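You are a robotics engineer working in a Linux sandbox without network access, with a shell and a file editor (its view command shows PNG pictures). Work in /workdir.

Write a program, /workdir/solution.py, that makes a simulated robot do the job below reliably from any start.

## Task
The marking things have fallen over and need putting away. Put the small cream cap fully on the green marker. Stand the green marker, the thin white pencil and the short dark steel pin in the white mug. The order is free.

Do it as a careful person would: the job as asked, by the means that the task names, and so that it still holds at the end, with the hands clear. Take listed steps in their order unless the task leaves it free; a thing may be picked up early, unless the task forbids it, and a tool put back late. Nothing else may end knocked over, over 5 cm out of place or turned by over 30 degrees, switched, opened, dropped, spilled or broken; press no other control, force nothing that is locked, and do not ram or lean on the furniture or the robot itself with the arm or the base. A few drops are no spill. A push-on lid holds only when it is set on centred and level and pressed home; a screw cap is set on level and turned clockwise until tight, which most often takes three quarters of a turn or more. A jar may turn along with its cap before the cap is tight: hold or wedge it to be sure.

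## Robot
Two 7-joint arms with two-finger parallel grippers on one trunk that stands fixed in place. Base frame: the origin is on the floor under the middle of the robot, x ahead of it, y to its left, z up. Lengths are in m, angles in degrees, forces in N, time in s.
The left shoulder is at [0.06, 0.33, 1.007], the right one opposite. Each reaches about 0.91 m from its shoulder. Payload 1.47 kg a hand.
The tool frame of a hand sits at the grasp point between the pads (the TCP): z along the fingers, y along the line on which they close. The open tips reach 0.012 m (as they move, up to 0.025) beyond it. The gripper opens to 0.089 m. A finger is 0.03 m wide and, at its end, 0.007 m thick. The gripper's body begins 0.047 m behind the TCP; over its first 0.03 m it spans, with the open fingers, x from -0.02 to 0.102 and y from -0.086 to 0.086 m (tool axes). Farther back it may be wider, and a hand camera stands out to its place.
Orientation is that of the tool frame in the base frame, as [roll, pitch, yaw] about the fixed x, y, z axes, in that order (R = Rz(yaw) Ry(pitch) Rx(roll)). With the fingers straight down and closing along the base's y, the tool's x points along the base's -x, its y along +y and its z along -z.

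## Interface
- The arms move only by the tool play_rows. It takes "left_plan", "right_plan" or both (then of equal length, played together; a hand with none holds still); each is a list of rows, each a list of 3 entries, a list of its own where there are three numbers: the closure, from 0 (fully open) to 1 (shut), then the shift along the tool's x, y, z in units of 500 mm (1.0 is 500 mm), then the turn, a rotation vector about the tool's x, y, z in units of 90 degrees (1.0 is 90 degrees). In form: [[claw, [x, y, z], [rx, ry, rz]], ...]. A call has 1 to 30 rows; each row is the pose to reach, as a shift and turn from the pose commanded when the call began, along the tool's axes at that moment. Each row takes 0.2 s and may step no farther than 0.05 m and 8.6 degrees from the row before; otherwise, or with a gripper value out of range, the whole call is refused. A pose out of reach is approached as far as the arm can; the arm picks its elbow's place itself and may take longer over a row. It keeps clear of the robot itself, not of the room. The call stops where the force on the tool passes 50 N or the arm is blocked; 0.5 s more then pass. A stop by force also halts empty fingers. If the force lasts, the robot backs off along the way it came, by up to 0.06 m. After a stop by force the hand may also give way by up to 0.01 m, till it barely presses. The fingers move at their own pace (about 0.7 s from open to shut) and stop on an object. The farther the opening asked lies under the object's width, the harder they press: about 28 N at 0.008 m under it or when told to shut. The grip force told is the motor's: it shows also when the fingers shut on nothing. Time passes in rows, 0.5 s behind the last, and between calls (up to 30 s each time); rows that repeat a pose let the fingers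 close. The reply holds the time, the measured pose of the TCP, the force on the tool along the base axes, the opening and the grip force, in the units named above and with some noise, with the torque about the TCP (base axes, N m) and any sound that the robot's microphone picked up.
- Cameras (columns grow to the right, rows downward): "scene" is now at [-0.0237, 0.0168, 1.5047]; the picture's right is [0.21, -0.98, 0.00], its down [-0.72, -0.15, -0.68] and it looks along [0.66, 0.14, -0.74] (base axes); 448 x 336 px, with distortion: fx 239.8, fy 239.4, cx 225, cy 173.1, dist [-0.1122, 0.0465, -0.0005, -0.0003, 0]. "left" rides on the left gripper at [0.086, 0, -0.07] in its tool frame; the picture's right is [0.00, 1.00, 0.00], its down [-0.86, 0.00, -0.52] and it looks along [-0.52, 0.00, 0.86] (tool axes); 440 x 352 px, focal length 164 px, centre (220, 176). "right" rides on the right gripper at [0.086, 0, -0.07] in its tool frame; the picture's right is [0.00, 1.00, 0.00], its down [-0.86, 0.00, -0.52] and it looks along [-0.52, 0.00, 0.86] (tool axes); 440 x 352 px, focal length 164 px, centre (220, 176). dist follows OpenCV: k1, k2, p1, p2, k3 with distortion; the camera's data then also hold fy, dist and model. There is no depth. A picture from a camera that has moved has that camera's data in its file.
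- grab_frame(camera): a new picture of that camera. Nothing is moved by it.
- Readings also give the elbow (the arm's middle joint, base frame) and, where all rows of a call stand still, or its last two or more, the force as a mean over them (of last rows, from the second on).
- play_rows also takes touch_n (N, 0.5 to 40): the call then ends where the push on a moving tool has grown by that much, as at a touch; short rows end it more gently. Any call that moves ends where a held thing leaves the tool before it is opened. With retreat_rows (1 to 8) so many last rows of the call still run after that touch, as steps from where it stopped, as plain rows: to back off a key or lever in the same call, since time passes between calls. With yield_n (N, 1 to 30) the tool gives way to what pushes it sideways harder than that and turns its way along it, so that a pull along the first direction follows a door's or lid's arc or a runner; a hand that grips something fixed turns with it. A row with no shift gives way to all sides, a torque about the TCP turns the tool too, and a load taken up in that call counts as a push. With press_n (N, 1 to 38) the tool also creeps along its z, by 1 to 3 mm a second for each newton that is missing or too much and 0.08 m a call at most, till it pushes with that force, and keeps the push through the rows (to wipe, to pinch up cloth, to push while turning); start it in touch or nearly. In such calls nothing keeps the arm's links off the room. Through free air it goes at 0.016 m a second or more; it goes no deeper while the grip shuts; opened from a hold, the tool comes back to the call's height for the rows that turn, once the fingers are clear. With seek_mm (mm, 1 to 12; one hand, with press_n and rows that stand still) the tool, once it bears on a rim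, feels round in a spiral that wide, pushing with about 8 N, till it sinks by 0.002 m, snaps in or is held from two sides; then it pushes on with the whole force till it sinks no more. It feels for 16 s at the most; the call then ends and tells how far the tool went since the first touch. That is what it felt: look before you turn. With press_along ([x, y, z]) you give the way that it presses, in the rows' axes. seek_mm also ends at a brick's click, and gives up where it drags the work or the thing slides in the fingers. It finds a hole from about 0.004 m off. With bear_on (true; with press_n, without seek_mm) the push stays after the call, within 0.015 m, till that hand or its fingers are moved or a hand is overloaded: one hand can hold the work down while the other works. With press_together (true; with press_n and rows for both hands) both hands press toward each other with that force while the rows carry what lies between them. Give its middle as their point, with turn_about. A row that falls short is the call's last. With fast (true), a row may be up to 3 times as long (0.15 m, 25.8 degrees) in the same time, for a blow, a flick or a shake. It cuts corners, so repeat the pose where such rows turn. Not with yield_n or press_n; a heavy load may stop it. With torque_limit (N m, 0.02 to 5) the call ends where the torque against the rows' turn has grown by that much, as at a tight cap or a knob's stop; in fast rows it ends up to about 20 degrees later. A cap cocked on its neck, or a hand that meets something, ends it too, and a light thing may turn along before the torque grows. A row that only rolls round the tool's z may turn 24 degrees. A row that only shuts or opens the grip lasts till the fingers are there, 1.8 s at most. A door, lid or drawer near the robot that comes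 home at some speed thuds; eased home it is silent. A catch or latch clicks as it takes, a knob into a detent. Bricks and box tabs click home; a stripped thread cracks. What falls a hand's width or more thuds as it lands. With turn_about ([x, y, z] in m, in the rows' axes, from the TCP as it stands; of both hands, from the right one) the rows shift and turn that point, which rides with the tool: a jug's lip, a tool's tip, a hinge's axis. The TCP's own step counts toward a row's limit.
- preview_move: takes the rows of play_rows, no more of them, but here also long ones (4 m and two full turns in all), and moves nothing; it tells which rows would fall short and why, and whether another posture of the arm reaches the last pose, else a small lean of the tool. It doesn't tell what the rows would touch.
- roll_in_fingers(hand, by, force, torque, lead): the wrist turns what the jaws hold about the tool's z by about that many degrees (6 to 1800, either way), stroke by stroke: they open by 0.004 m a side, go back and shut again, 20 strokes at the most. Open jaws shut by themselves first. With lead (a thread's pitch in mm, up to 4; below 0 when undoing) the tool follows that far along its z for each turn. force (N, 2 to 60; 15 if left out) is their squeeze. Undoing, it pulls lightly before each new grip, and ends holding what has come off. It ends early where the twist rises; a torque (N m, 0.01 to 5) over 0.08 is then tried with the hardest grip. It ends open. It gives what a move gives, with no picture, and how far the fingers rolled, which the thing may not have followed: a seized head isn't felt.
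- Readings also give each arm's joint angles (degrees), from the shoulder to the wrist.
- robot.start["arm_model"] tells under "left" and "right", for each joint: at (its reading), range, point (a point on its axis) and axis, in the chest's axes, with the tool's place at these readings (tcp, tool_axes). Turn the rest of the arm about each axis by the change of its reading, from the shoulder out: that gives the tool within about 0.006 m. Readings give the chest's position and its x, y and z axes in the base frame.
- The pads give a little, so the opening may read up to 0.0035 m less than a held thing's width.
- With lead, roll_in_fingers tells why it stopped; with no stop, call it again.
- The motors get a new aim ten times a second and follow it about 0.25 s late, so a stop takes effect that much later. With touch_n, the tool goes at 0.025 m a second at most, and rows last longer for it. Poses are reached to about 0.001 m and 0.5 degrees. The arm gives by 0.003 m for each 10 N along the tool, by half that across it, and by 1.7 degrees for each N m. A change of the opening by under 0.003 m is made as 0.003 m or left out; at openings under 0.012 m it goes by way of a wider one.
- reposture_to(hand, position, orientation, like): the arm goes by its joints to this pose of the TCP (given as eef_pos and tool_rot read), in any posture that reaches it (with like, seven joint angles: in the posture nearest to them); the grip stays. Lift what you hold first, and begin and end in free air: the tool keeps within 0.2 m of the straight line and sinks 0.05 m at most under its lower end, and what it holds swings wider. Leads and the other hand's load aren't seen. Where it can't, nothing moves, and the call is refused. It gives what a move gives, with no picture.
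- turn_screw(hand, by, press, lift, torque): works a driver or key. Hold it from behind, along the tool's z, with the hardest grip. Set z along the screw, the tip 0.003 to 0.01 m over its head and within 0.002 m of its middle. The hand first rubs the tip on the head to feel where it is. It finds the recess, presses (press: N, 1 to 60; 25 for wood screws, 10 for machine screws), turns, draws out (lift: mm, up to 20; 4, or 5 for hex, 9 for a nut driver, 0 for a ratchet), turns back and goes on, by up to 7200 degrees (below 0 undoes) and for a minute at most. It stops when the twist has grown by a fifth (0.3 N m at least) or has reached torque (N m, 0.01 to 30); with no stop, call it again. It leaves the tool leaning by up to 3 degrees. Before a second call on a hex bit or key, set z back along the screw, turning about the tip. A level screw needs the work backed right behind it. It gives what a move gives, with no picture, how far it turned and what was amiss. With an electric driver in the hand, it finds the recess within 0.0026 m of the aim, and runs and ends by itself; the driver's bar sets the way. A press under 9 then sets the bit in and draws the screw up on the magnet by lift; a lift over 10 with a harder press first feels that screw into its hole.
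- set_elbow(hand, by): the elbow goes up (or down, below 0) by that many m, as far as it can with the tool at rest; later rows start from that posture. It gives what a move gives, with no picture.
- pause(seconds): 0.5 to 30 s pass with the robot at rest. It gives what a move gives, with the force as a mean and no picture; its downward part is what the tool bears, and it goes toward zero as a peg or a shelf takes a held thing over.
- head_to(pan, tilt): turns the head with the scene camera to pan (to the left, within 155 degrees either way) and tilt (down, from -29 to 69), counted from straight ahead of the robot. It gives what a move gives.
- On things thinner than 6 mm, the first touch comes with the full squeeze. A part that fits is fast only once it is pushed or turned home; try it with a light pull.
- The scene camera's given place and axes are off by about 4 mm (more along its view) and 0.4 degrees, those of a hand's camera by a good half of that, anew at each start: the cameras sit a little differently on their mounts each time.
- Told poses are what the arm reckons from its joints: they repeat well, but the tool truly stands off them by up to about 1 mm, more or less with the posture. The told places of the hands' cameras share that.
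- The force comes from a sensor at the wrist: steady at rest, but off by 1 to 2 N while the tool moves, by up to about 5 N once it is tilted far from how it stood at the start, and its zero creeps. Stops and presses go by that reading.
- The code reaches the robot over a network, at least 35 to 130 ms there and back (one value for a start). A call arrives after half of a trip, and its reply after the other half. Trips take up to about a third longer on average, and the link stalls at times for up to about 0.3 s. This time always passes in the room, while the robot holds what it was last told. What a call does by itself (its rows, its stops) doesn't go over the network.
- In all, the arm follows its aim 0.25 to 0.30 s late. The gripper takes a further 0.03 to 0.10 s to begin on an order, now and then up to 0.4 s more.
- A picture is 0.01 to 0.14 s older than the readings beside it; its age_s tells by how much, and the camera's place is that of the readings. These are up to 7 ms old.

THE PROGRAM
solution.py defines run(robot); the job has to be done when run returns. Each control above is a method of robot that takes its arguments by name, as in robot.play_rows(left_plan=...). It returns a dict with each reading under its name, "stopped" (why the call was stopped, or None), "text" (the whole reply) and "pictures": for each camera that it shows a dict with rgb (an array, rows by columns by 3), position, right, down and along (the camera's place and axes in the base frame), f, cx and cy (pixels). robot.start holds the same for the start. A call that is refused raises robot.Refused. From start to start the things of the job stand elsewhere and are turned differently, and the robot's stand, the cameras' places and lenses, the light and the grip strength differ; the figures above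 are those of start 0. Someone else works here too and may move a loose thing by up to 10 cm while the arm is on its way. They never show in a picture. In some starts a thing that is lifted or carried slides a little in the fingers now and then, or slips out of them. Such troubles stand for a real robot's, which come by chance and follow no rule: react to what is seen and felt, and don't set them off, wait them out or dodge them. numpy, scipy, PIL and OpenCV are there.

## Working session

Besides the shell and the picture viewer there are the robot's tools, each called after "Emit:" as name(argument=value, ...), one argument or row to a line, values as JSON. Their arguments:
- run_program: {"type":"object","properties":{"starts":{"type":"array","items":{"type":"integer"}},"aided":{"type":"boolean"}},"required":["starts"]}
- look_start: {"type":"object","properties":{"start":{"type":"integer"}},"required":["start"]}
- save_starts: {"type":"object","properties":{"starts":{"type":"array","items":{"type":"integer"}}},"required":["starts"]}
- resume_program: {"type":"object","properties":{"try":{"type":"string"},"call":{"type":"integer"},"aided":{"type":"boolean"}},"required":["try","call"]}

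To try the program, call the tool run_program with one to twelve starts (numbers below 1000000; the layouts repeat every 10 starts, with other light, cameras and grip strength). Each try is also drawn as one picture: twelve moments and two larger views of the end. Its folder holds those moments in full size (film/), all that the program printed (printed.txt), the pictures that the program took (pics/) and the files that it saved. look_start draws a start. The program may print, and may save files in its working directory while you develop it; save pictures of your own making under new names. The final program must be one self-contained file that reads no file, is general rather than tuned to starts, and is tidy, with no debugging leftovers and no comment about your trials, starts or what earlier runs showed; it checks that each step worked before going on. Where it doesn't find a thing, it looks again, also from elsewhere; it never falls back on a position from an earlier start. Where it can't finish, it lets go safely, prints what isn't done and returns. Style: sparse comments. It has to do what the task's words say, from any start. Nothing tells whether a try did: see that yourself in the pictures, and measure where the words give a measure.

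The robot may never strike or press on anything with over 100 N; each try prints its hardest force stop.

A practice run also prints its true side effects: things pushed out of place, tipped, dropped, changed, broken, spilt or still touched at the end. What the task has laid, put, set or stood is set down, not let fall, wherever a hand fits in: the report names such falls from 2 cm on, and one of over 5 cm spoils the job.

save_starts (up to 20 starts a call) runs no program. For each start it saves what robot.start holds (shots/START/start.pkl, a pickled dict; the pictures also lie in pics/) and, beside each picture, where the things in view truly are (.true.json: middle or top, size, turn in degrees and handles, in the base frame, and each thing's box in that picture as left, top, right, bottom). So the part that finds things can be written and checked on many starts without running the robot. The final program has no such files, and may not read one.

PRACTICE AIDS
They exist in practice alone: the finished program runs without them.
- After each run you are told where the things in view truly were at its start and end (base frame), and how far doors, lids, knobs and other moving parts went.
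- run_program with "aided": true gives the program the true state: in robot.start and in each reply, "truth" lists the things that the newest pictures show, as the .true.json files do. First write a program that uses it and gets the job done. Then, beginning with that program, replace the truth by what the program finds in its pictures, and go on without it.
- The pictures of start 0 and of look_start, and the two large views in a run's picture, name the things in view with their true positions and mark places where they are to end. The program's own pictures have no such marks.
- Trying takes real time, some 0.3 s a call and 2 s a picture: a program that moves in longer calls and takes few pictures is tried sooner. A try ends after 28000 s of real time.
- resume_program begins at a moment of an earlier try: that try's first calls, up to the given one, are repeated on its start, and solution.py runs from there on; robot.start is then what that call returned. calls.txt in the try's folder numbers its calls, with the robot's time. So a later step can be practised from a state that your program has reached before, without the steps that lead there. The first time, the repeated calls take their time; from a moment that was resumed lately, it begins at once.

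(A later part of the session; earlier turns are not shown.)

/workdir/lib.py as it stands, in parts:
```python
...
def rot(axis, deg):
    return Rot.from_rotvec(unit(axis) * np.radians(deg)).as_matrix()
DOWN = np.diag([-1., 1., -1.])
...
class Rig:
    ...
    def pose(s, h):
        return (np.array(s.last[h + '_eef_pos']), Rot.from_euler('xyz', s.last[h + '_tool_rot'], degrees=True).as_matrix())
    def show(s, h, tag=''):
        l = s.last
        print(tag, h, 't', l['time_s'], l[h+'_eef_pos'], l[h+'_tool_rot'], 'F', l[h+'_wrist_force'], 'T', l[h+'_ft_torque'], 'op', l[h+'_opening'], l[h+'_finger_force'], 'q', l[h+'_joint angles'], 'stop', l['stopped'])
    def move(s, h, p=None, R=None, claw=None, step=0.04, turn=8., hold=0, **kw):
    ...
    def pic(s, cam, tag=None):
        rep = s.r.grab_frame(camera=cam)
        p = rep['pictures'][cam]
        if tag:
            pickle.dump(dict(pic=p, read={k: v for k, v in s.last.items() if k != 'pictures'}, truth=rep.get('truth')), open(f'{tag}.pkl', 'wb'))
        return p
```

Emit:
run_program(
  starts=[0],
  aided=true,
)

```text
start 0: the program ran to its end; ended at 33 s after 28 calls; force stops 0; side effects: none; picture: runs/002_start0/film.png
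truly, at the start (base frame, m): timber marker middle [0.521, 0.159, 0.876], turned -90.0 degrees; water mug middle [0.679, -0.086, 0.91], turned -148.0 degrees; mechanical pencil middle [0.493, 0.039, 0.874], turned -90.0 degrees; steel pin middle [0.497, -0.06, 0.875], turned -90.0 degrees; marker cap middle [0.53, -0.131, 0.897], turned -90.0 degrees
truly, at the end (base frame, m): timber marker middle [0.521, 0.159, 0.876], turned -90.0 degrees; water mug middle [0.679, -0.086, 0.91], turned -148.0 degrees; mechanical pencil middle [0.493, 0.039, 0.874], turned -90.0 degrees; steel pin middle [0.497, -0.06, 0.875], turned -90.0 degrees; marker cap middle [0.53, -0.131, 0.897], turned -90.0 degrees
inger_force: 0.1
right_joint angles: [40.5, -16.0, 1.4, 82.2, 0.4, 113.9, -137.9]
right_elbow: [0.036, -0.349, 1.3031]
left joints allow a turn about the tool's z of: [70.0, -360.0]
chest position: [0.0001, -0.0001, 1.0068]
chest axes: [[1.0, 0.0, 0.0], [0.0, 1.0, 0.0], [0.0, 0.0, 1.0]]
head pan, tilt: [12.1, 47.4]
dict_keys(['stopped', 'text', 'time_s', 'left_eef_pos', 'left_tool_rot', 'left_wrist_force', 'left_ft_torque', 'left_opening', 'left_finger_force', 'left_joint angles', 'left_elbow', 'right_eef_pos', 'right_tool_rot', 'right_wrist_force', 'right_ft_torque', 'right_opening', 'right_finger_force', 'right_joint angles', 'right_elbow', "left joints allow a turn about the tool's z of", 'chest position', 'chest axes', 'head pan, tilt', 'truth', 'pictures'])
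 right t 5.3 [0.6148, -0.1306, 1.0517] [180.0, 0.0, 179.9] F [0.1, -0.2, 0.2] T [0.04, 0.0, 0.0] op 0.089 0.0 q [26.8, 23.8, -9.7, 72.0, 3.9, 84.5, -162.4] stop None
 right t 7.2 [0.6171, -0.1319, 0.974] [180.0, 0.0, 179.9] F [0.1, 0.0, 0.0] T [0.01, 0.0, 0.0] op 0.089 0.1 q [26.4, 23.9, -8.7, 84.5, 3.7, 71.9, -162.5] stop None
 right t 9.7 [0.5296, -0.1308, 0.9201] [179.9, 0.0, 179.8] F [0.0, -0.3, 0.0] T [0.04, 0.0, 0.0] op 0.089 0.1 q [28.9, 10.3, -6.3, 112.3, 1.4, 57.4, -157.8] stop None
 right t 13.1 [0.6837, -0.0914, 1.0289] [180.0, 0.4, -179.7] F [-0.3, 0.1, 0.3] T [-0.01, -0.03, 0.0] op 0.089 0.0 q [22.2, 58.0, -7.4, 18.3, 6.3, 103.5, -160.5] stop None
 left t 19.4 [0.591, 0.158, 0.9006] [180.0, 0.0, 180.0] F [0.0, 0.1, 0.2] T [0.01, -0.01, 0.0] op 0.089 0.1 q [53.4, 25.8, -41.4, 101.1, 19.4, 60.4, -174.9] stop None
 left t 20.7 [0.6308, 0.1586, 0.8999] [180.0, 0.0, 179.9] F [0.0, -0.1, 0.2] T [0.02, 0.0, -0.01] op 0.089 0.0 q [43.8, 32.0, -34.4, 90.4, 19.5, 63.8, -175.3] stop None
 left t 24.8 [0.5612, 0.0388, 0.8993] [180.0, 0.0, 180.0] F [0.1, -0.2, 0.0] T [0.03, 0.0, 0.01] op 0.089 0.1 q [55.0, 27.5, -30.1, 95.5, 15.3, 61.2, -159.6] stop None
 left t 28.2 [0.5004, 0.0303, 1.1007] [-179.7, -0.3, -179.9] F [-0.1, 0.2, 0.0] T [-0.01, -0.01, 0.0] op 0.0 22.9 q [60.0, 13.5, -31.1, 80.1, 7.3, 88.3, -150.6] stop None
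[[0. 1. 0.]
 [0. 0. 1.]
 [1. 0. 0.]]
 right t 32.0 [0.5003, -0.2008, 1.0503] [-72.0, -90.0, -17.8] F [3.0, -1.4, -2.7] T [0.43, 0.0, 0.42] op 0.089 0.1 q [0.6, 10.9, -18.6, 123.5, 79.8, 105.1, -135.6] stop None
 right t 33.2 [0.5002, -0.0995, 1.0303] [154.7, -90.0, 115.3] F [2.8, -1.3, -2.5] T [0.38, 0.0, 0.39] op 0.089 0.2 q [8.3, 9.9, -11.2, 127.9, 89.4, 93.4, -137.6] stop None
```

```bash
cd /workdir; ls runs/002_start0 runs/002_start0/pics; head -c 1500 runs/002_start0/printed.txt; cat runs/002_start0/calls.txt | head -40; python3 -c "
import pickle,cv2,numpy as np
def L(n): return pickle.load(open(f'runs/002_start0/{n}.pkl','rb'))['pic']['rgb']
ims=[L(n) for n in ['cap_top','cap_side','mug_top','marker_top']]
cv2.imwrite('v/a.png',cv2.resize(np.vstack([np.hstack(ims[:2]),np.hstack(ims[2:])]),None,fx=2,fy=2,interpolation=cv2.INTER_CUBIC)[:,:,::-1])
ims=[L(n) for n in ['marker_tip','pencil_top','left_shut','fingers_side']]
cv2.imwrite('v/b.png',cv2.resize(np.vstack([np.hstack(ims[:2]),np.hstack(ims[2:])]),None,fx=2,fy=2,interpolation=cv2.INTER_CUBIC)[:,:,::-1])
"
```

```text
runs/002_start0:
calls.txt
cap_side.pkl
cap_side_scene.pkl
cap_top.pkl
film
film.png
fingers_scene.pkl
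fingers_side.pkl
left_shut.pkl
marker_tip.pkl
marker_top.pkl
mug_top.pkl
pencil_top.pkl
pics
printed.txt
solution.py

runs/002_start0/pics:
000_left.json
000_left.png
000_right.json
000_right.png
000_scene.json
000_scene.png
005_right.json
005_right.png
008_right.json
008_right.png
009_scene.json
009_scene.png
012_right.json
012_right.png
017_left.json
017_left.png
019_left.json
019_left.png
024_left.json
024_left.png
028_left.json
028_left.png
032_right.json
032_right.png
033_scene.json
033_scene.png
{'timber marker': {'name': 'timber marker', 'centre': [0.521, 0.159, 0.876], 'size': [0.013, 0.013, 0.141], 'yaw': -90.0, 'tilt': 90, 'foot_top_z': [0.869, 0.884]}, 'water mug': {'name': 'water mug', 'centre': [0.679, -0.086, 0.91], 'size': [0.118, 0.086, 0.08], 'yaw': -148.0, 'tilt': 0, 'foot_top_z': [0.87, 0.95], 'handles': [[0.631, -0.117, 0.921]]}, 'mechanical pencil': {'name': 'mechanical pencil', 'centre': [0.493, 0.039, 0.874], 'size': [0.009, 0.007, 0.146], 'yaw': -90.0, 'tilt': 90, 'foot_top_z': [0.87, 0.877]}, 'steel pin': {'name': 'steel pin', 'centre': [0.497, -0.06, 0.875], 'size': [0.01, 0.01, 0.095], 'yaw': -90.0, 'tilt': 90, 'foot_top_z': [0.869, 0.881]}, 'marker cap': {'name': 'marker cap', 'centre': [0.53, -0.131, 0.897], 'size': [0.016, 0.015, 0.055], 'yaw': -90.0, 'tilt': 0, 'foot_top_z': [0.87, 0.925]}}
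 left t 1.8 [0.3994, 0.3301, 1.1492] [-179.9, -0.1, 179.9] F [-0.2, -0.3, -0.2] T [0.05, -0.03, 0.0] op 0.089 0.0 q [52.6, -32.6, -34.8, 109.6, -18.0, 97.8, -160.4] stop None
time_s: 1.8
left_eef_pos: [0.3994, 0.3301, 1.1492]
left_tool_rot: [-179.9, -0.1, 179.9]
left_wrist_force: [-0.2, -0.3, -0.2]
left_ft_torque: [0.05, -0.03, 0.0]
left_opening: 0.089
left_finger_force: 0.0
left_joint angles: [52.6, -32.6, -34.8, 109.6, -18.0, 97.8, -160.4]
left_elbow: [0.0101, 0.4449, 1.277]
right_eef_pos: [0.3018, -0.1089, 1.2656]
right_tool_rot: [180.0, 0.0, 179.9]
right_wrist_force: [-0.1, 0.0, -0.3]
right_ft_torque: [0.02, -0.02, 0.01]
right_opening: 0.089
right_fing1 1.8 s play_rows
2 5.3 s play_rows
3 7.2 s play_rows
4 7.3 s grab_frame
5 8.5 s play_rows
6 9.7 s play_rows
7 9.8 s grab_frame
8 9.9 s grab_frame
9 11.2 s play_rows
10 13.1 s play_rows
11 13.2 s grab_frame
12 15.9 s play_rows
13 18.1 s play_rows
14 19.4 s play_rows
15 19.5 s grab_frame
16 20.7 s play_rows
17 20.8 s grab_frame
18 22.1 s play_rows
19 23.5 s play_rows
20 24.8 s play_rows
21 24.9 s grab_frame
22 26.3 s play_rows
23 28.2 s play_rows
24 28.3 s grab_frame
25 32.0 s play_rows
26 33.2 s play_rows
27 33.3 s grab_frame
28 33.4 s grab_frame
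```

View /workdir/v/a.png

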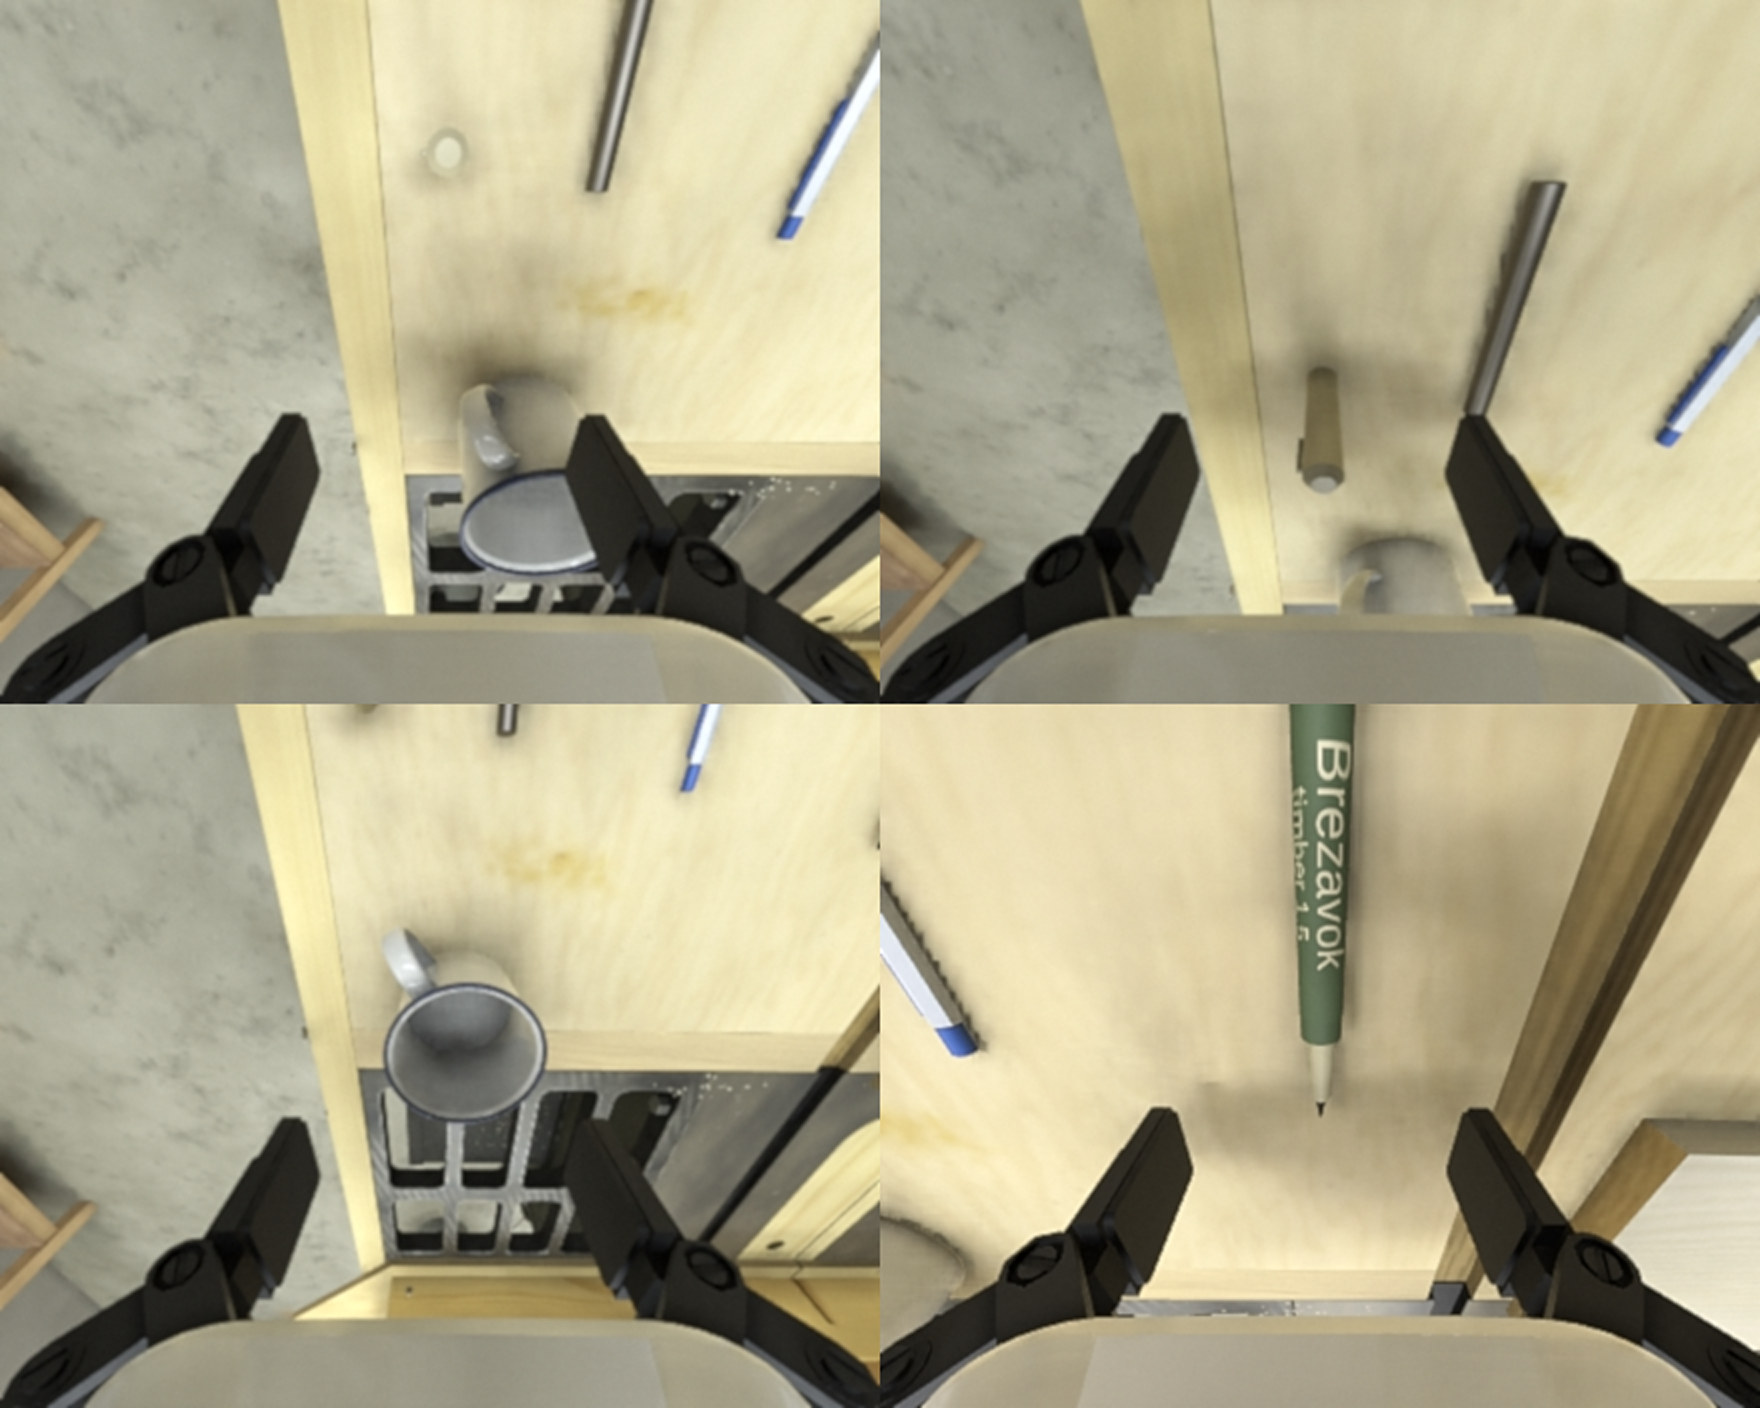

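View /workdir/v/b.png

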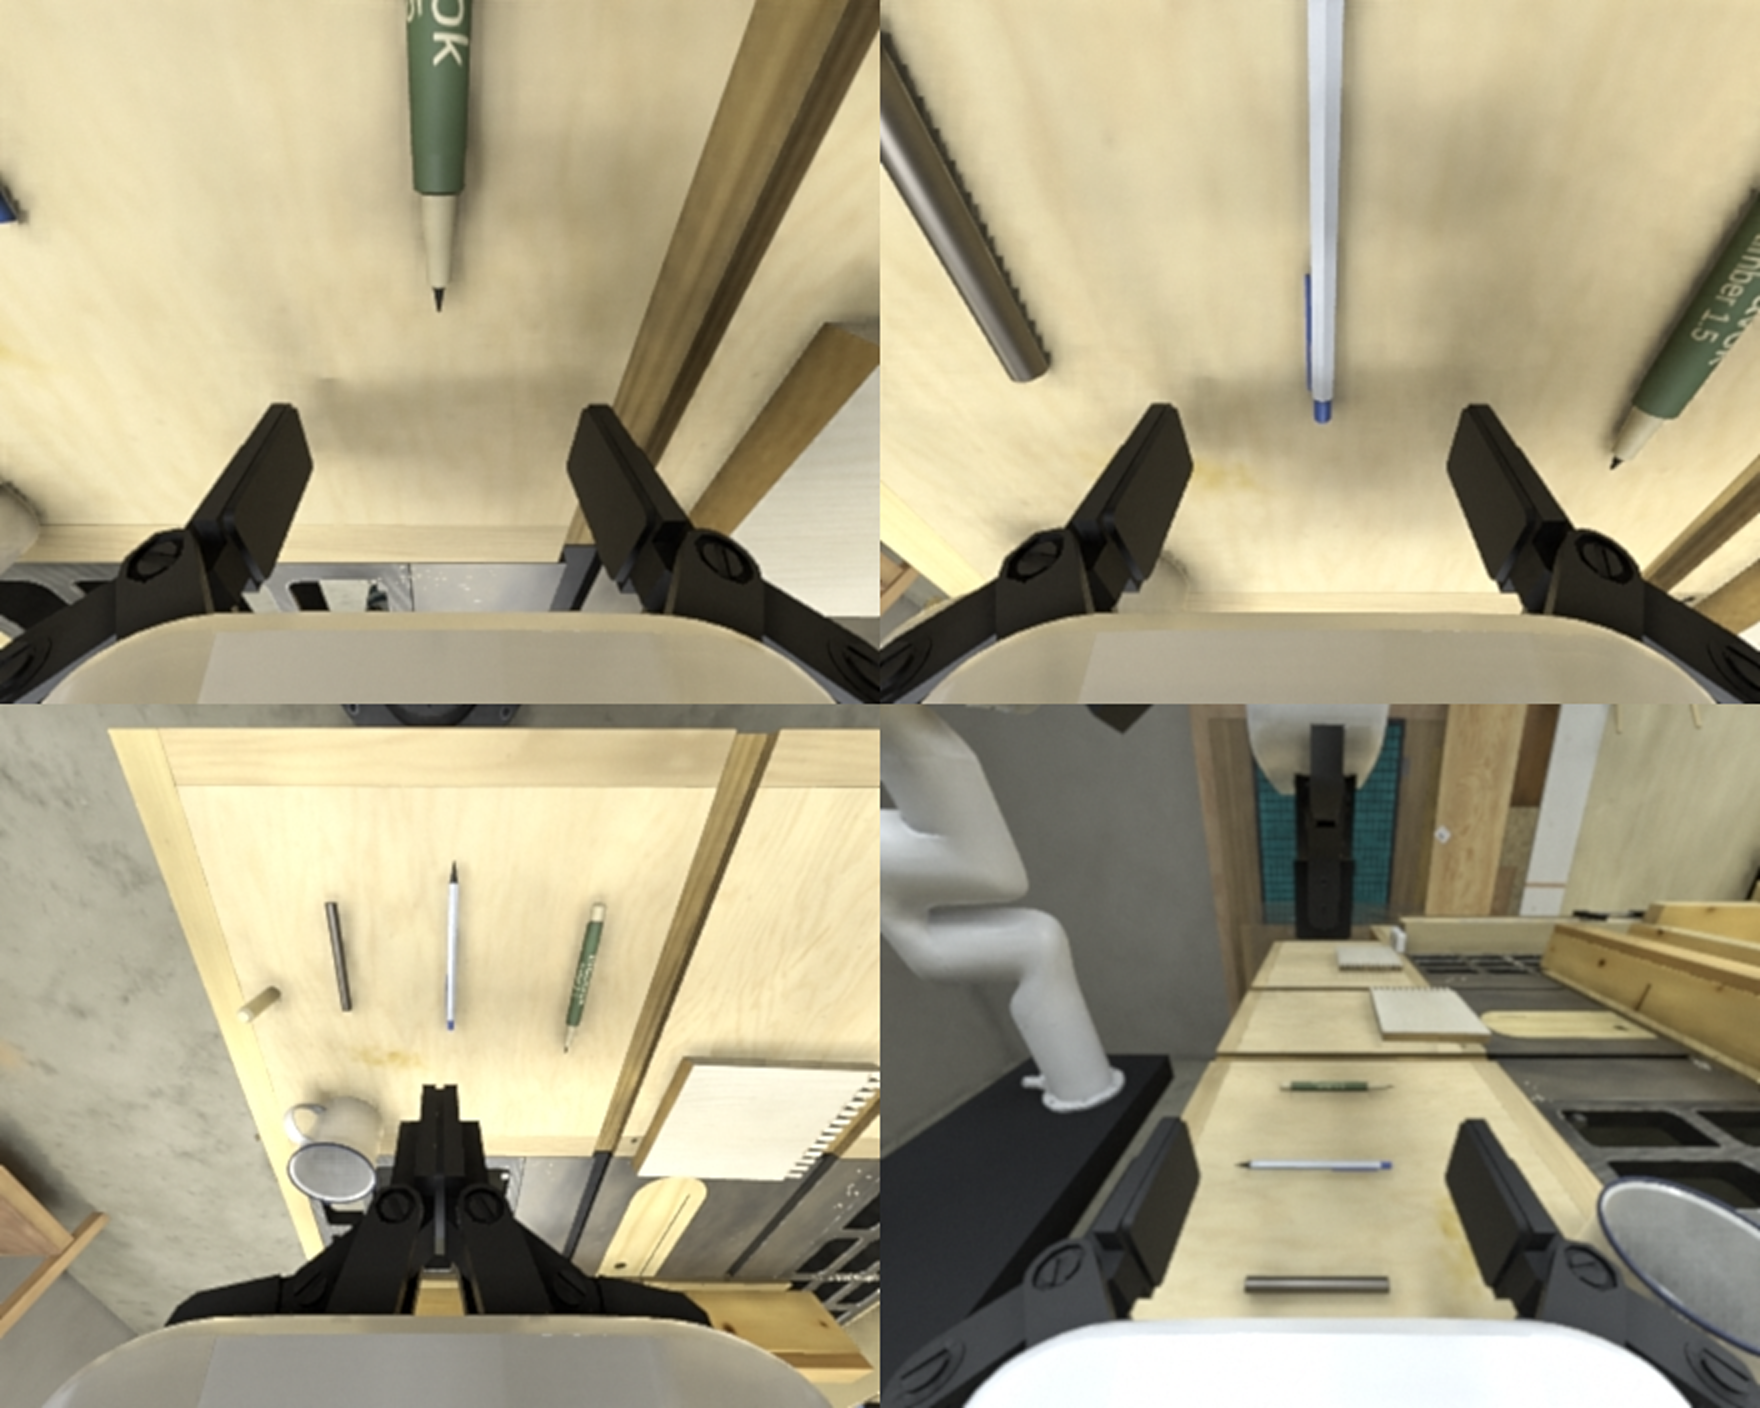

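```bash
cd /workdir; cat > dev.py <<'EOF'
import pickle, cv2, numpy as np
def L(run, n): return pickle.load(open(f'runs/{run}/{n}.pkl','rb'))
def proj(p, X):
    d = np.asarray(X) - p['position']
    z = d @ p['along']
    return np.stack([p['cx'] + p['f'] * (d @ p['right']) / z, p['cy'] + p['f'] * (d @ p['down']) / z], -1)
def ray(p, u, v):
    return p['along'] + p['right'] * (u - p['cx']) / p['f'] + p['down'] * (v - p['cy']) / p['f']
def plane(p, o, ex, ey, w, h, res):
    a, b = np.meshgrid(np.arange(w) * res, np.arange(h) * res)
    X = np.asarray(o) + a[..., None] * np.asarray(ex) + b[..., None] * np.asarray(ey)
    uv = proj(p, X).astype(np.float32)
    return cv2.remap(p['rgb'], uv[..., 0], uv[..., 1], cv2.INTER_CUBIC)
def save(name, im, s=1):
    cv2.imwrite(f'v/{name}.png', cv2.resize(np.ascontiguousarray(im), None, fx=s, fy=s, interpolation=cv2.INTER_CUBIC)[:, :, ::-1])
def tile(ims, n):
    h = max(i.shape[0] for i in ims); w = max(i.shape[1] for i in ims)
    ims = [np.pad(i if i.ndim == 3 else np.dstack([i]*3), ((0, h - i.shape[0]), (0, w - i.shape[1]), (0, 0))) for i in ims]
    while len(ims) % n: ims.append(np.zeros_like(ims[0]))
    return np.vstack([np.hstack(ims[i:i + n]) for i in range(0, len(ims), n)])
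EOF
python3 -c "
from dev import *
r='002_start0'
out=[]
for n,o,z in [('marker_top',0.159,0.8765),('marker_tip',0.159,0.8765),('left_shut',0.159,0.8765),('pencil_top',0.039,0.8735),('left_shut',0.039,0.8735)]:
    p=L(r,n)['pic']
    x0=0.44 if o>0.1 else 0.41
    im=plane(p,[x0,o-0.012,z],[1,0,0],[0,1,0],1600,240,0.0001).copy()
    for k in range(0,1600,100): cv2.line(im,(k,0),(k,15),(255,0,0),1)
    for k in range(20,240,50): cv2.line(im,(0,k),(15,k),(255,0,0),1)
    out.append(im)
p=L(r,'cap_side')['pic']
im=plane(p,[0.53,-0.131-0.012,0.86],[0,0,1],[0,1,0],1600,240,0.0001).copy()
for k in range(0,1600,100): cv2.line(im,(k,0),(k,15),(255,0,0),1)
out.append(im)
save('a',np.vstack(out))
"
```

```text
(no output)
```

View /workdir/v/a.png

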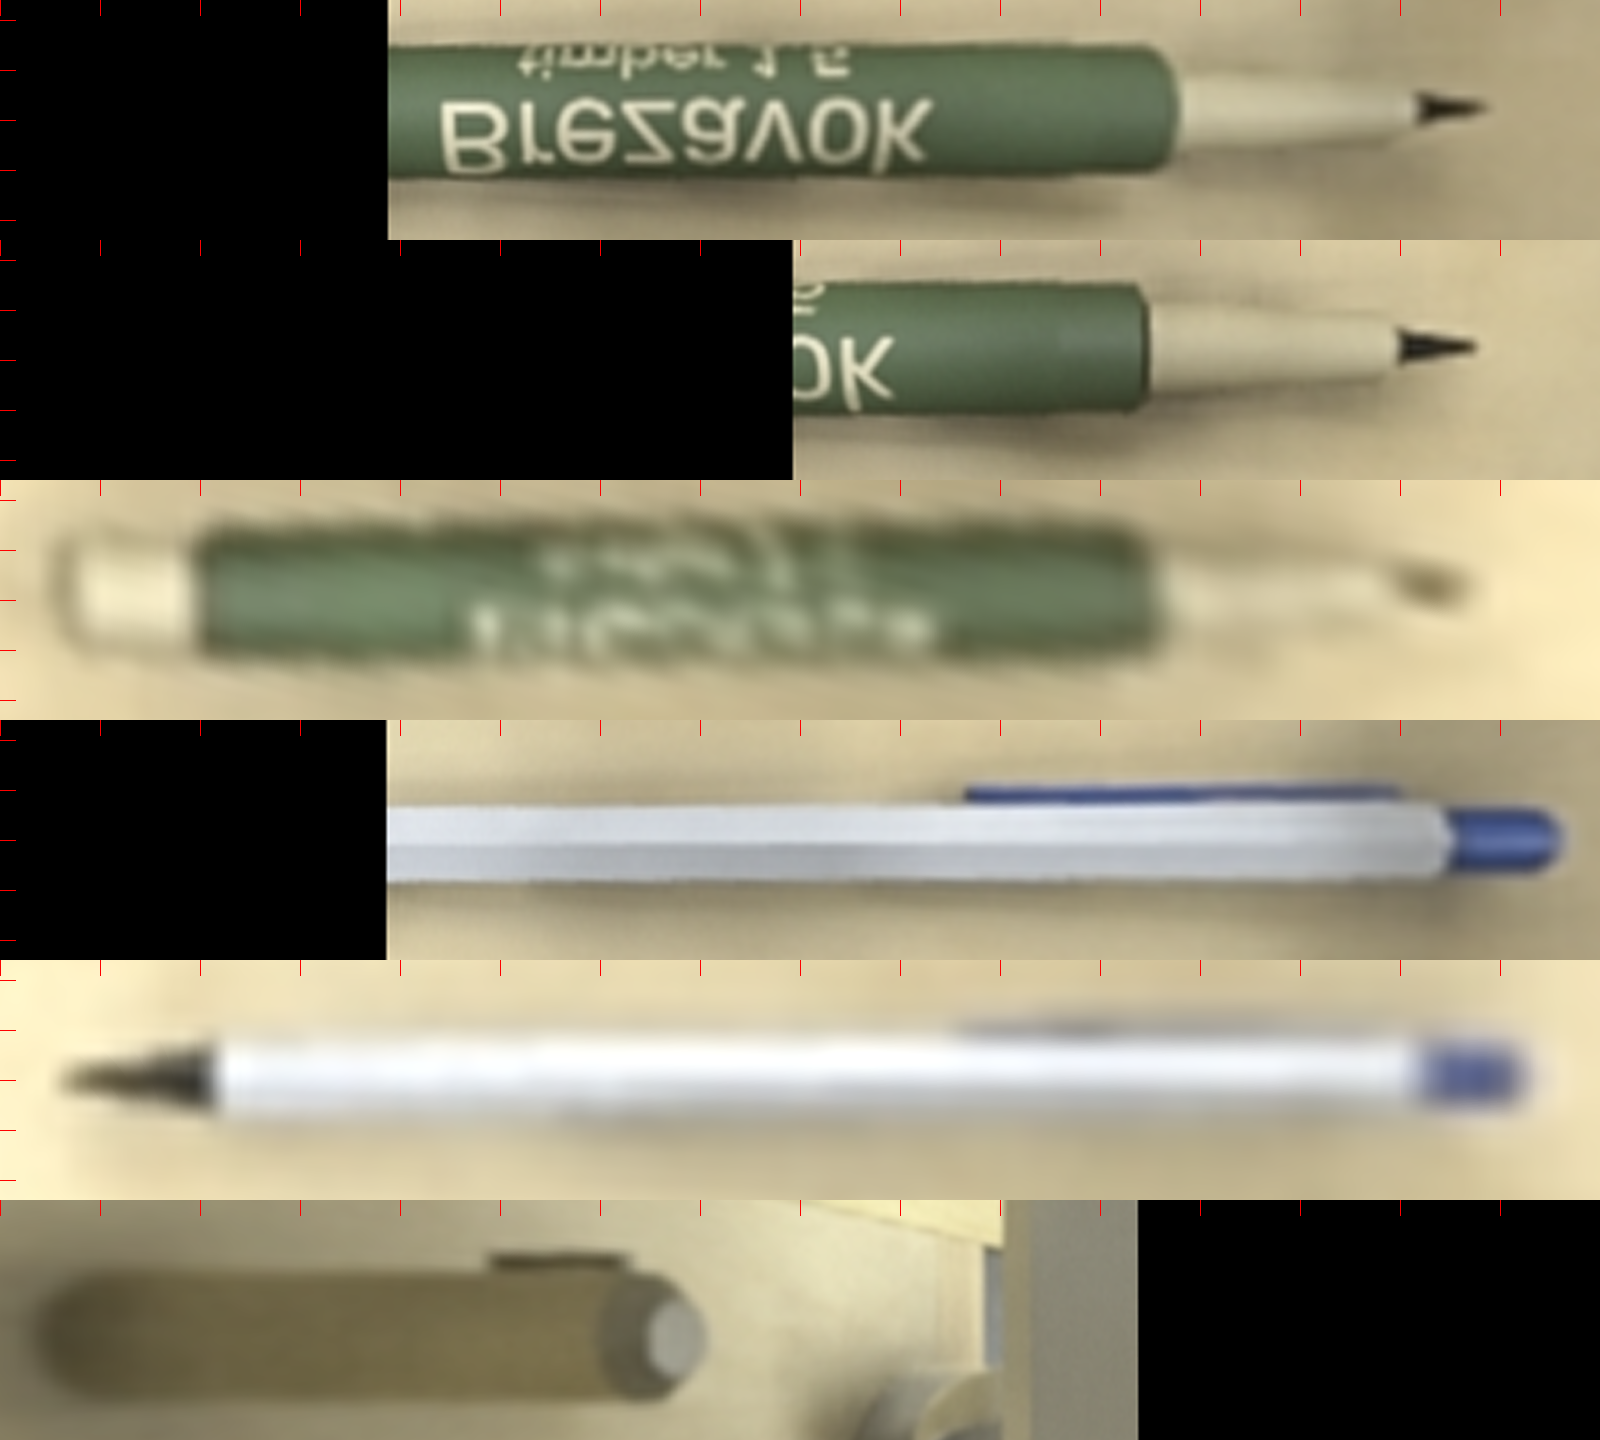

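```bash
cd /workdir; cat >> lib.py <<'EOF'

FAR = np.diag([1., -1., -1.])
def ori(psi, tau=0.):
    return rot([0, 0, 1], psi) @ rot([0, 1, 0], -tau) @ FAR
def claw(o):
    return 1 - o / 0.089
def truth(rep):
    return {t['name']: t for t in rep['truth']}
EOF
cat > exp2.py <<'EOF'
def run(robot):
    g = Rig(robot)
    T = truth(robot.start)
    cap = np.array(T['marker cap']['centre']); mk = np.array(T['timber marker']['centre'])
    print(robot.preview_move(left_plan=[[0, [0, 0, 0.2], [0, 0, -1]], [0, [0, 0, 0.2], [0, 0, -2]], [0, [-1.2, 0, 0.2], [0, 0, -2]]]))
    g.move('right', [0.42, -0.25, 1.12], DOWN)
    g.move('left', [0.48, 0.2, 1.08], ori(-90)); g.show('left')
    gp = mk + [-0.015, 0, 0]
    g.move('left', [gp[0], gp[1], 0.95], ori(0), claw=claw(0.035)); g.show('left')
    g.move('left', [gp[0], gp[1], 0.902], hold=2); g.show('left')
    g.pic('left', 'pre_marker')
    g.move('left', [gp[0], gp[1], 0.888], step=0.001, touch_n=3); g.show('left', 'touch'); print(g.last['text'][:300])
    g.move('left', g.pose('left')[0] + [0, 0, 0.003], hold=2); g.show('left', 'up')
    g.move('left', g.pose('left')[0] + [0, 0, -0.001], hold=2); g.show('left', 'dn')
    g.move('left', claw=1, hold=3); g.show('left', 'grip')
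    g.pic('left', 'grip_marker')
    g.move('left', g.pose('left')[0] + [0, 0, 0.08]); g.show('left', 'lift')
    g.pic('left', 'lift_marker')
    S = np.array([0.50, 0.04, 0.98])
    RL = ori(-60, 90)
    g.move('left', S - RL[:, 2] * 0.0185, RL, hold=2); g.show('left', 'station')
    g.pic('left', 'station_bg')
    g.move('right', [cap[0], cap[1], 0.99], ori(90), claw=claw(0.04)); g.show('right')
    g.move('right', [cap[0], cap[1], 0.925], ori(90), hold=2); g.show('right')
    g.pic('right', 'pre_cap')
    g.move('right', claw=1, hold=3); g.show('right', 'grip')
    g.pic('right', 'grip_cap')
    g.move('right', [cap[0], cap[1], 1.0], ori(90)); g.show('right')
    g.pic('right', 'lift_cap')
    tip = S + [0, 0, 0.0855]
    RR = ori(30)
    g.move('right', [cap[0], cap[1], tip[2] + 0.055 + 0.02], RR); g.show('right')
    g.move('right', tip + [0, 0, 0.055 + 0.02], RR, hold=2); g.show('right')
    g.move('right', tip + [0, 0, 0.055 + 0.005], RR, hold=2); g.show('right'); g.show('left')
    g.pic('right', 'al_r'); g.pic('left', 'al_l'); g.pic('scene', 'al_s')
    print(robot.grab_frame(camera='left')['truth'])
EOF
cat lib.py exp2.py > solution.py
```

```text
(no output)
```

Emit:
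run_program(
  starts=[0],
  aided=true,
)

```text
start 0: the program ran to its end; ended at 36 s after 29 calls; force stops 0; side effects: marker is still touched; marker/cap is still touched; picture: runs/003_start0/film.png
truly, at the start (base frame, m): timber marker middle [0.521, 0.159, 0.876], turned -90.0 degrees; water mug middle [0.679, -0.086, 0.91], turned -148.0 degrees; mechanical pencil middle [0.493, 0.039, 0.874], turned -90.0 degrees; steel pin middle [0.497, -0.06, 0.875], turned -90.0 degrees; marker cap middle [0.53, -0.131, 0.897], turned -90.0 degrees
truly, at the end (base frame, m): timber marker middle [0.501, 0.039, 0.994], turned -139.0 degrees; water mug middle [0.679, -0.086, 0.91], turned -148.0 degrees; mechanical pencil middle [0.493, 0.039, 0.874], turned -90.0 degrees; steel pin middle [0.497, -0.06, 0.875], turned -90.0 degrees; marker cap middle [0.5, 0.04, 1.095], turned -150.0 degrees; pale end board middle [0.683, 0.385, 0.879], turned -128.0 degrees
[38.3, 1.2, -17.3, 114.0, 0.2, 64.9, 20.9] stop None
station left t 22.3 [0.4909, 0.0558, 0.9796] [-0.3, -89.8, 120.2] F [0.4, -0.3, -0.1] T [0.0, 0.01, -0.04] op 0.0128 27.5 q [116.4, -83.4, -102.6, 154.4, -27.4, -32.7, -68.2] stop None
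 right t 25.4 [0.5302, -0.1303, 0.9897] [179.8, 0.2, 90.0] F [0.2, 0.1, -0.1] T [0.0, 0.01, 0.0] op 0.04 0.1 q [30.5, 7.0, -7.8, 104.9, 0.8, 68.1, -67.5] stop None
 right t 26.9 [0.5295, -0.1314, 0.9255] [-179.8, -0.3, 90.1] F [0.1, 0.1, -0.3] T [-0.03, 0.01, 0.01] op 0.04 0.1 q [29.8, 10.0, -7.4, 111.8, 1.9, 58.4, -68.6] stop None
grip right t 28.9 [0.5295, -0.1315, 0.9254] [-179.8, -0.3, 90.1] F [-0.1, 0.0, -0.1] T [0.0, -0.01, 0.01] op 0.0147 28.1 q [29.8, 10.0, -7.4, 111.8, 1.9, 58.4, -68.6] stop None
 right t 30.2 [0.5304, -0.1309, 1.0001] [179.8, 0.1, 90.1] F [0.0, -0.1, 0.2] T [0.01, -0.01, 0.0] op 0.0147 28.4 q [29.5, 6.7, -6.9, 103.5, 0.7, 69.7, -67.7] stop None
 right t 32.5 [0.5298, -0.1305, 1.14] [-179.9, 0.2, 29.9] F [0.0, 0.3, 0.1] T [-0.03, 0.0, 0.0] op 0.0147 28.2 q [30.8, 9.2, -9.0, 77.2, 1.6, 93.8, -7.9] stop None
 right t 34.6 [0.5008, 0.0403, 1.1411] [-179.9, 0.1, 29.9] F [-0.1, 0.0, 0.0] T [0.0, -0.02, 0.0] op 0.0147 27.9 q [41.1, 26.9, -2.0, 51.8, 1.1, 101.4, 9.6] stop None
 right t 35.8 [0.5001, 0.0393, 1.1246] [180.0, -0.3, 29.9] F [-0.3, -0.1, -0.3] T [0.01, -0.04, 0.0] op 0.0147 27.7 q [44.3, 23.8, -6.5, 59.6, 2.6, 96.4, 8.7] stop None
 left t 35.8 [0.4909, 0.056, 0.9797] [-2.9, -89.9, 122.7] F [0.6, -0.2, 0.0] T [0.01, 0.02, -0.07] op 0.0128 28.3 q [116.4, -83.3, -102.6, 154.4, -27.3, -32.7, -68.1] stop None
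[{'name': 'timber marker', 'centre': [0.501, 0.039, 0.994], 'size': [0.013, 0.013, 0.141], 'yaw': -139.0, 'tilt': 0, 'foot_top_z': [0.924, 1.065]}, {'name': 'water mug', 'centre': [0.679, -0.086, 0.91], 'size': [0.118, 0.086, 0.08], 'yaw': -148.0, 'tilt': 0, 'foot_top_z': [0.87, 0.95], 'handles': [[0.631, -0.117, 0.921]]}, {'name': 'mechanical pencil', 'centre': [0.493, 0.039, 0.874], 'size': [0.009, 0.007, 0.146], 'yaw': -90.0, 'tilt': 90, 'foot_top_z': [0.87, 0.877]}, {'name': 'steel pin', 'centre': [0.497, -0.06, 0.875], 'size': [0.01, 0.01, 0.095], 'yaw': -90.0, 'tilt': 90, 'foot_top_z': [0.869, 0.881]}, {'name': 'marker cap', 'centre': [0.5, 0.04, 1.095], 'size': [0.016, 0.015, 0.055], 'yaw': -150.0, 'tilt': 0, 'foot_top_z': [1.068, 1.123]}, {'name': 'pale end board', 'centre': [0.683, 0.385, 0.879], 'size': [0.019, 0.165, 0.205], 'yaw': -128.0, 'tilt': 90, 'foot_top_z': [0.87, 0.889]}]
```

```bash
cd /workdir; head -c 4200 runs/003_start0/printed.txt; tail -5 runs/003_start0/calls.txt; python3 -c "
from dev import *
r='003_start0'
save('a',tile([L(r,n)['pic']['rgb'] for n in ['lift_marker','lift_cap','al_r','al_l','station_bg','al_s']],3),1.4)
"
```

```text
{'stopped': None, 'text': 'left hand would fall short: row 3 (row 3: the arm is stretched; short by 0.323 m and 0.0 degrees; no clear posture reaches the last pose from here)', 'left hand would fall short': 'row 3 (row 3: the arm is stretched; short by 0.323 m and 0.0 degrees; no clear posture reaches the last pose from here)', 'truth': [{'name': 'timber marker', 'centre': [0.521, 0.159, 0.876], 'size': [0.013, 0.013, 0.141], 'yaw': -90.0, 'tilt': 90, 'foot_top_z': [0.869, 0.884]}, {'name': 'water mug', 'centre': [0.679, -0.086, 0.91], 'size': [0.118, 0.086, 0.08], 'yaw': -148.0, 'tilt': 0, 'foot_top_z': [0.87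, 0.95], 'handles': [[0.631, -0.117, 0.921]]}, {'name': 'mechanical pencil', 'centre': [0.493, 0.039, 0.874], 'size': [0.009, 0.007, 0.146], 'yaw': -90.0, 'tilt': 90, 'foot_top_z': [0.87, 0.877]}, {'name': 'steel pin', 'centre': [0.497, -0.06, 0.875], 'size': [0.01, 0.01, 0.095], 'yaw': -90.0, 'tilt': 90, 'foot_top_z': [0.869, 0.881]}, {'name': 'marker cap', 'centre': [0.53, -0.131, 0.897], 'size': [0.016, 0.015, 0.055], 'yaw': -90.0, 'tilt': 0, 'foot_top_z': [0.87, 0.925]}], 'pictures': {}}
 left t 5.2 [0.4799, 0.2001, 1.0802] [179.9, -0.1, -90.1] F [-0.6, -0.3, -0.4] T [0.03, -0.07, 0.01] op 0.089 0.1 q [43.0, -8.3, -23.8, 106.6, -3.3, 81.2, -70.1] stop None
 left t 8.3 [0.5062, 0.1595, 0.9497] [-179.8, 0.2, 0.1] F [0.2, 0.0, 0.0] T [0.0, 0.03, 0.0] op 0.0349 0.0 q [39.2, 2.8, -18.6, 116.7, 0.9, 60.9, 20.3] stop None
 left t 9.8 [0.5066, 0.1591, 0.9021] [-179.8, 0.2, -0.1] F [0.2, 0.1, -0.1] T [0.0, 0.04, 0.0] op 0.0349 0.0 q [38.6, 6.3, -18.1, 120.9, 2.3, 53.3, 19.2] stop None
touch left t 12.8 [0.5059, 0.1589, 0.8947] [-179.9, 0.2, -0.1] F [-0.1, 0.5, 0.3] T [-0.05, 0.02, 0.01] op 0.0349 0.1 q [38.5, 6.8, -17.9, 121.6, 2.5, 52.1, 19.0] stop stopped in row 11 (left hand): the force on the tool changed by as much as was asked; the commanded pose now lies on the row's line, as far along as the tool got
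time_s: 12.8
left_eef_pos: [0.5059, 0.1589, 0.8947]
left_tool_rot: [-179.9, 0.2, -0.1]
left_wrist_force: [-0.1, 0.5, 0.3]
left_ft_torque: [-0.05, 0.02, 0.01]
left_opening: 0.0349
left_finger_force: 0.1
left_joint angles: [38.5, 6.8, -17.9, 121.6, 2.5, 52.1, 19.0]
left_elbow: [0.1359, 0.2901, 1.292]

up left t 14.1 [0.5061, 0.1588, 0.8978] [-179.8, 0.1, -0.1] F [0.2, 0.1, 0.0] T [-0.01, 0.03, 0.0] op 0.0349 0.1 q [38.5, 6.5, -17.9, 121.4, 2.4, 52.6, 19.2] stop None
dn left t 15.3 [0.5059, 0.1587, 0.8967] [-179.8, 0.2, -0.1] F [0.0, 0.2, -0.1] T [-0.02, -0.01, 0.0] op 0.0349 0.0 q [38.5, 6.6, -17.9, 121.5, 2.4, 52.4, 19.1] stop None
grip left t 17.0 [0.5062, 0.1588, 0.8967] [-179.8, 0.0, -0.1] F [0.2, 0.1, -0.1] T [0.0, 0.02, 0.0] op 0.0128 27.6 q [38.5, 6.6, -17.9, 121.6, 2.3, 52.2, 19.3] stop None
lift left t 18.3 [0.5057, 0.1588, 0.9768] [-179.8, -0.1, 0.0] F [0.2, 0.6, 0.2] T [-0.08, 0.03, 0.0] op 0.0128 27.5 q [38.3, 1.2, -17.3, 114.0, 0.2, 64.9, 20.9] stop None
station left t 22.3 [0.4909, 0.0558, 0.9796] [-0.3, -89.8, 120.2] F [0.4, -0.3, -0.1] T [0.0, 0.01, -0.04] op 0.0128 27.5 q [116.4, -83.4, -102.6, 154.4, -27.4, -32.7, -68.2] stop None
 right t 25.4 [0.5302, -0.1303, 0.9897] [179.8, 0.2, 90.0] F [0.2, 0.1, -0.1] T [0.0, 0.01, 0.0] op 0.04 0.1 q [30.5, 7.0, -7.8, 104.9, 0.8, 68.1, -67.5] stop None
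 right t 26.9 [0.5295, -0.1314, 0.9255] [-179.8, -0.3, 90.1] F [0.1, 0.1, -0.3] T [-0.03, 0.01, 0.01] op 0.04 0.1 q [29.8, 10.0, -7.4, 111.8, 1.9, 58.4, -68.6] stop None
grip right t 28.9 [0.5295, -0.1315, 0.9254] [-179.8, -0.3, 90.1] F [-0.1, 0.0, -0.1] T [0.0, -0.01, 0.01] op 0.0147 28.1 q [29.8, 10.0, -7.4, 111.8, 1.9, 58.4, -68.6] stop None
 right t 30.2 [0.5304, -0.1309, 1.0001] [179.8, 0.1, 90.1] F [0.0, -0.1, 0.2] T [0.01, -0.01, 0.0] op 0.0147 28.4 q [29.5, 6.7, -6.9, 103.5, 0.7, 69.7, -67.7] stop None
 right t 32.5 [0.5298, -0.1305, 1.14] [-179.9, 0.2, 29.9] F [0.0, 0.3, 0.1] T [-0.03, 0.0, 0.0] op 0.0147 28.2 q [30.8, 9.2, -9.0, 77.2, 1.6, 93.8, -7.9] stop None
 right t 34.6 [0.5008, 0.0403, 1.1411] [-179.9, 0.1, 29.9] F [-0.1, 0.0, 0.0] T [0.0, -0.02, 0.0] op 0.0147 27.9 q [41.1, 26.9, -2.0, 51.8, 1.1, 101.4, 9.6] stop None
 right t 35.8 [0.5001, 0.0393, 1.1246] [180.0, -0.3, 29.9] F [-0.3, -0.1, -0.3] T 25 35.8 s play_rows
26 35.9 s grab_frame
27 36.0 s grab_frame
28 36.1 s grab_frame
29 36.2 s grab_frame
```

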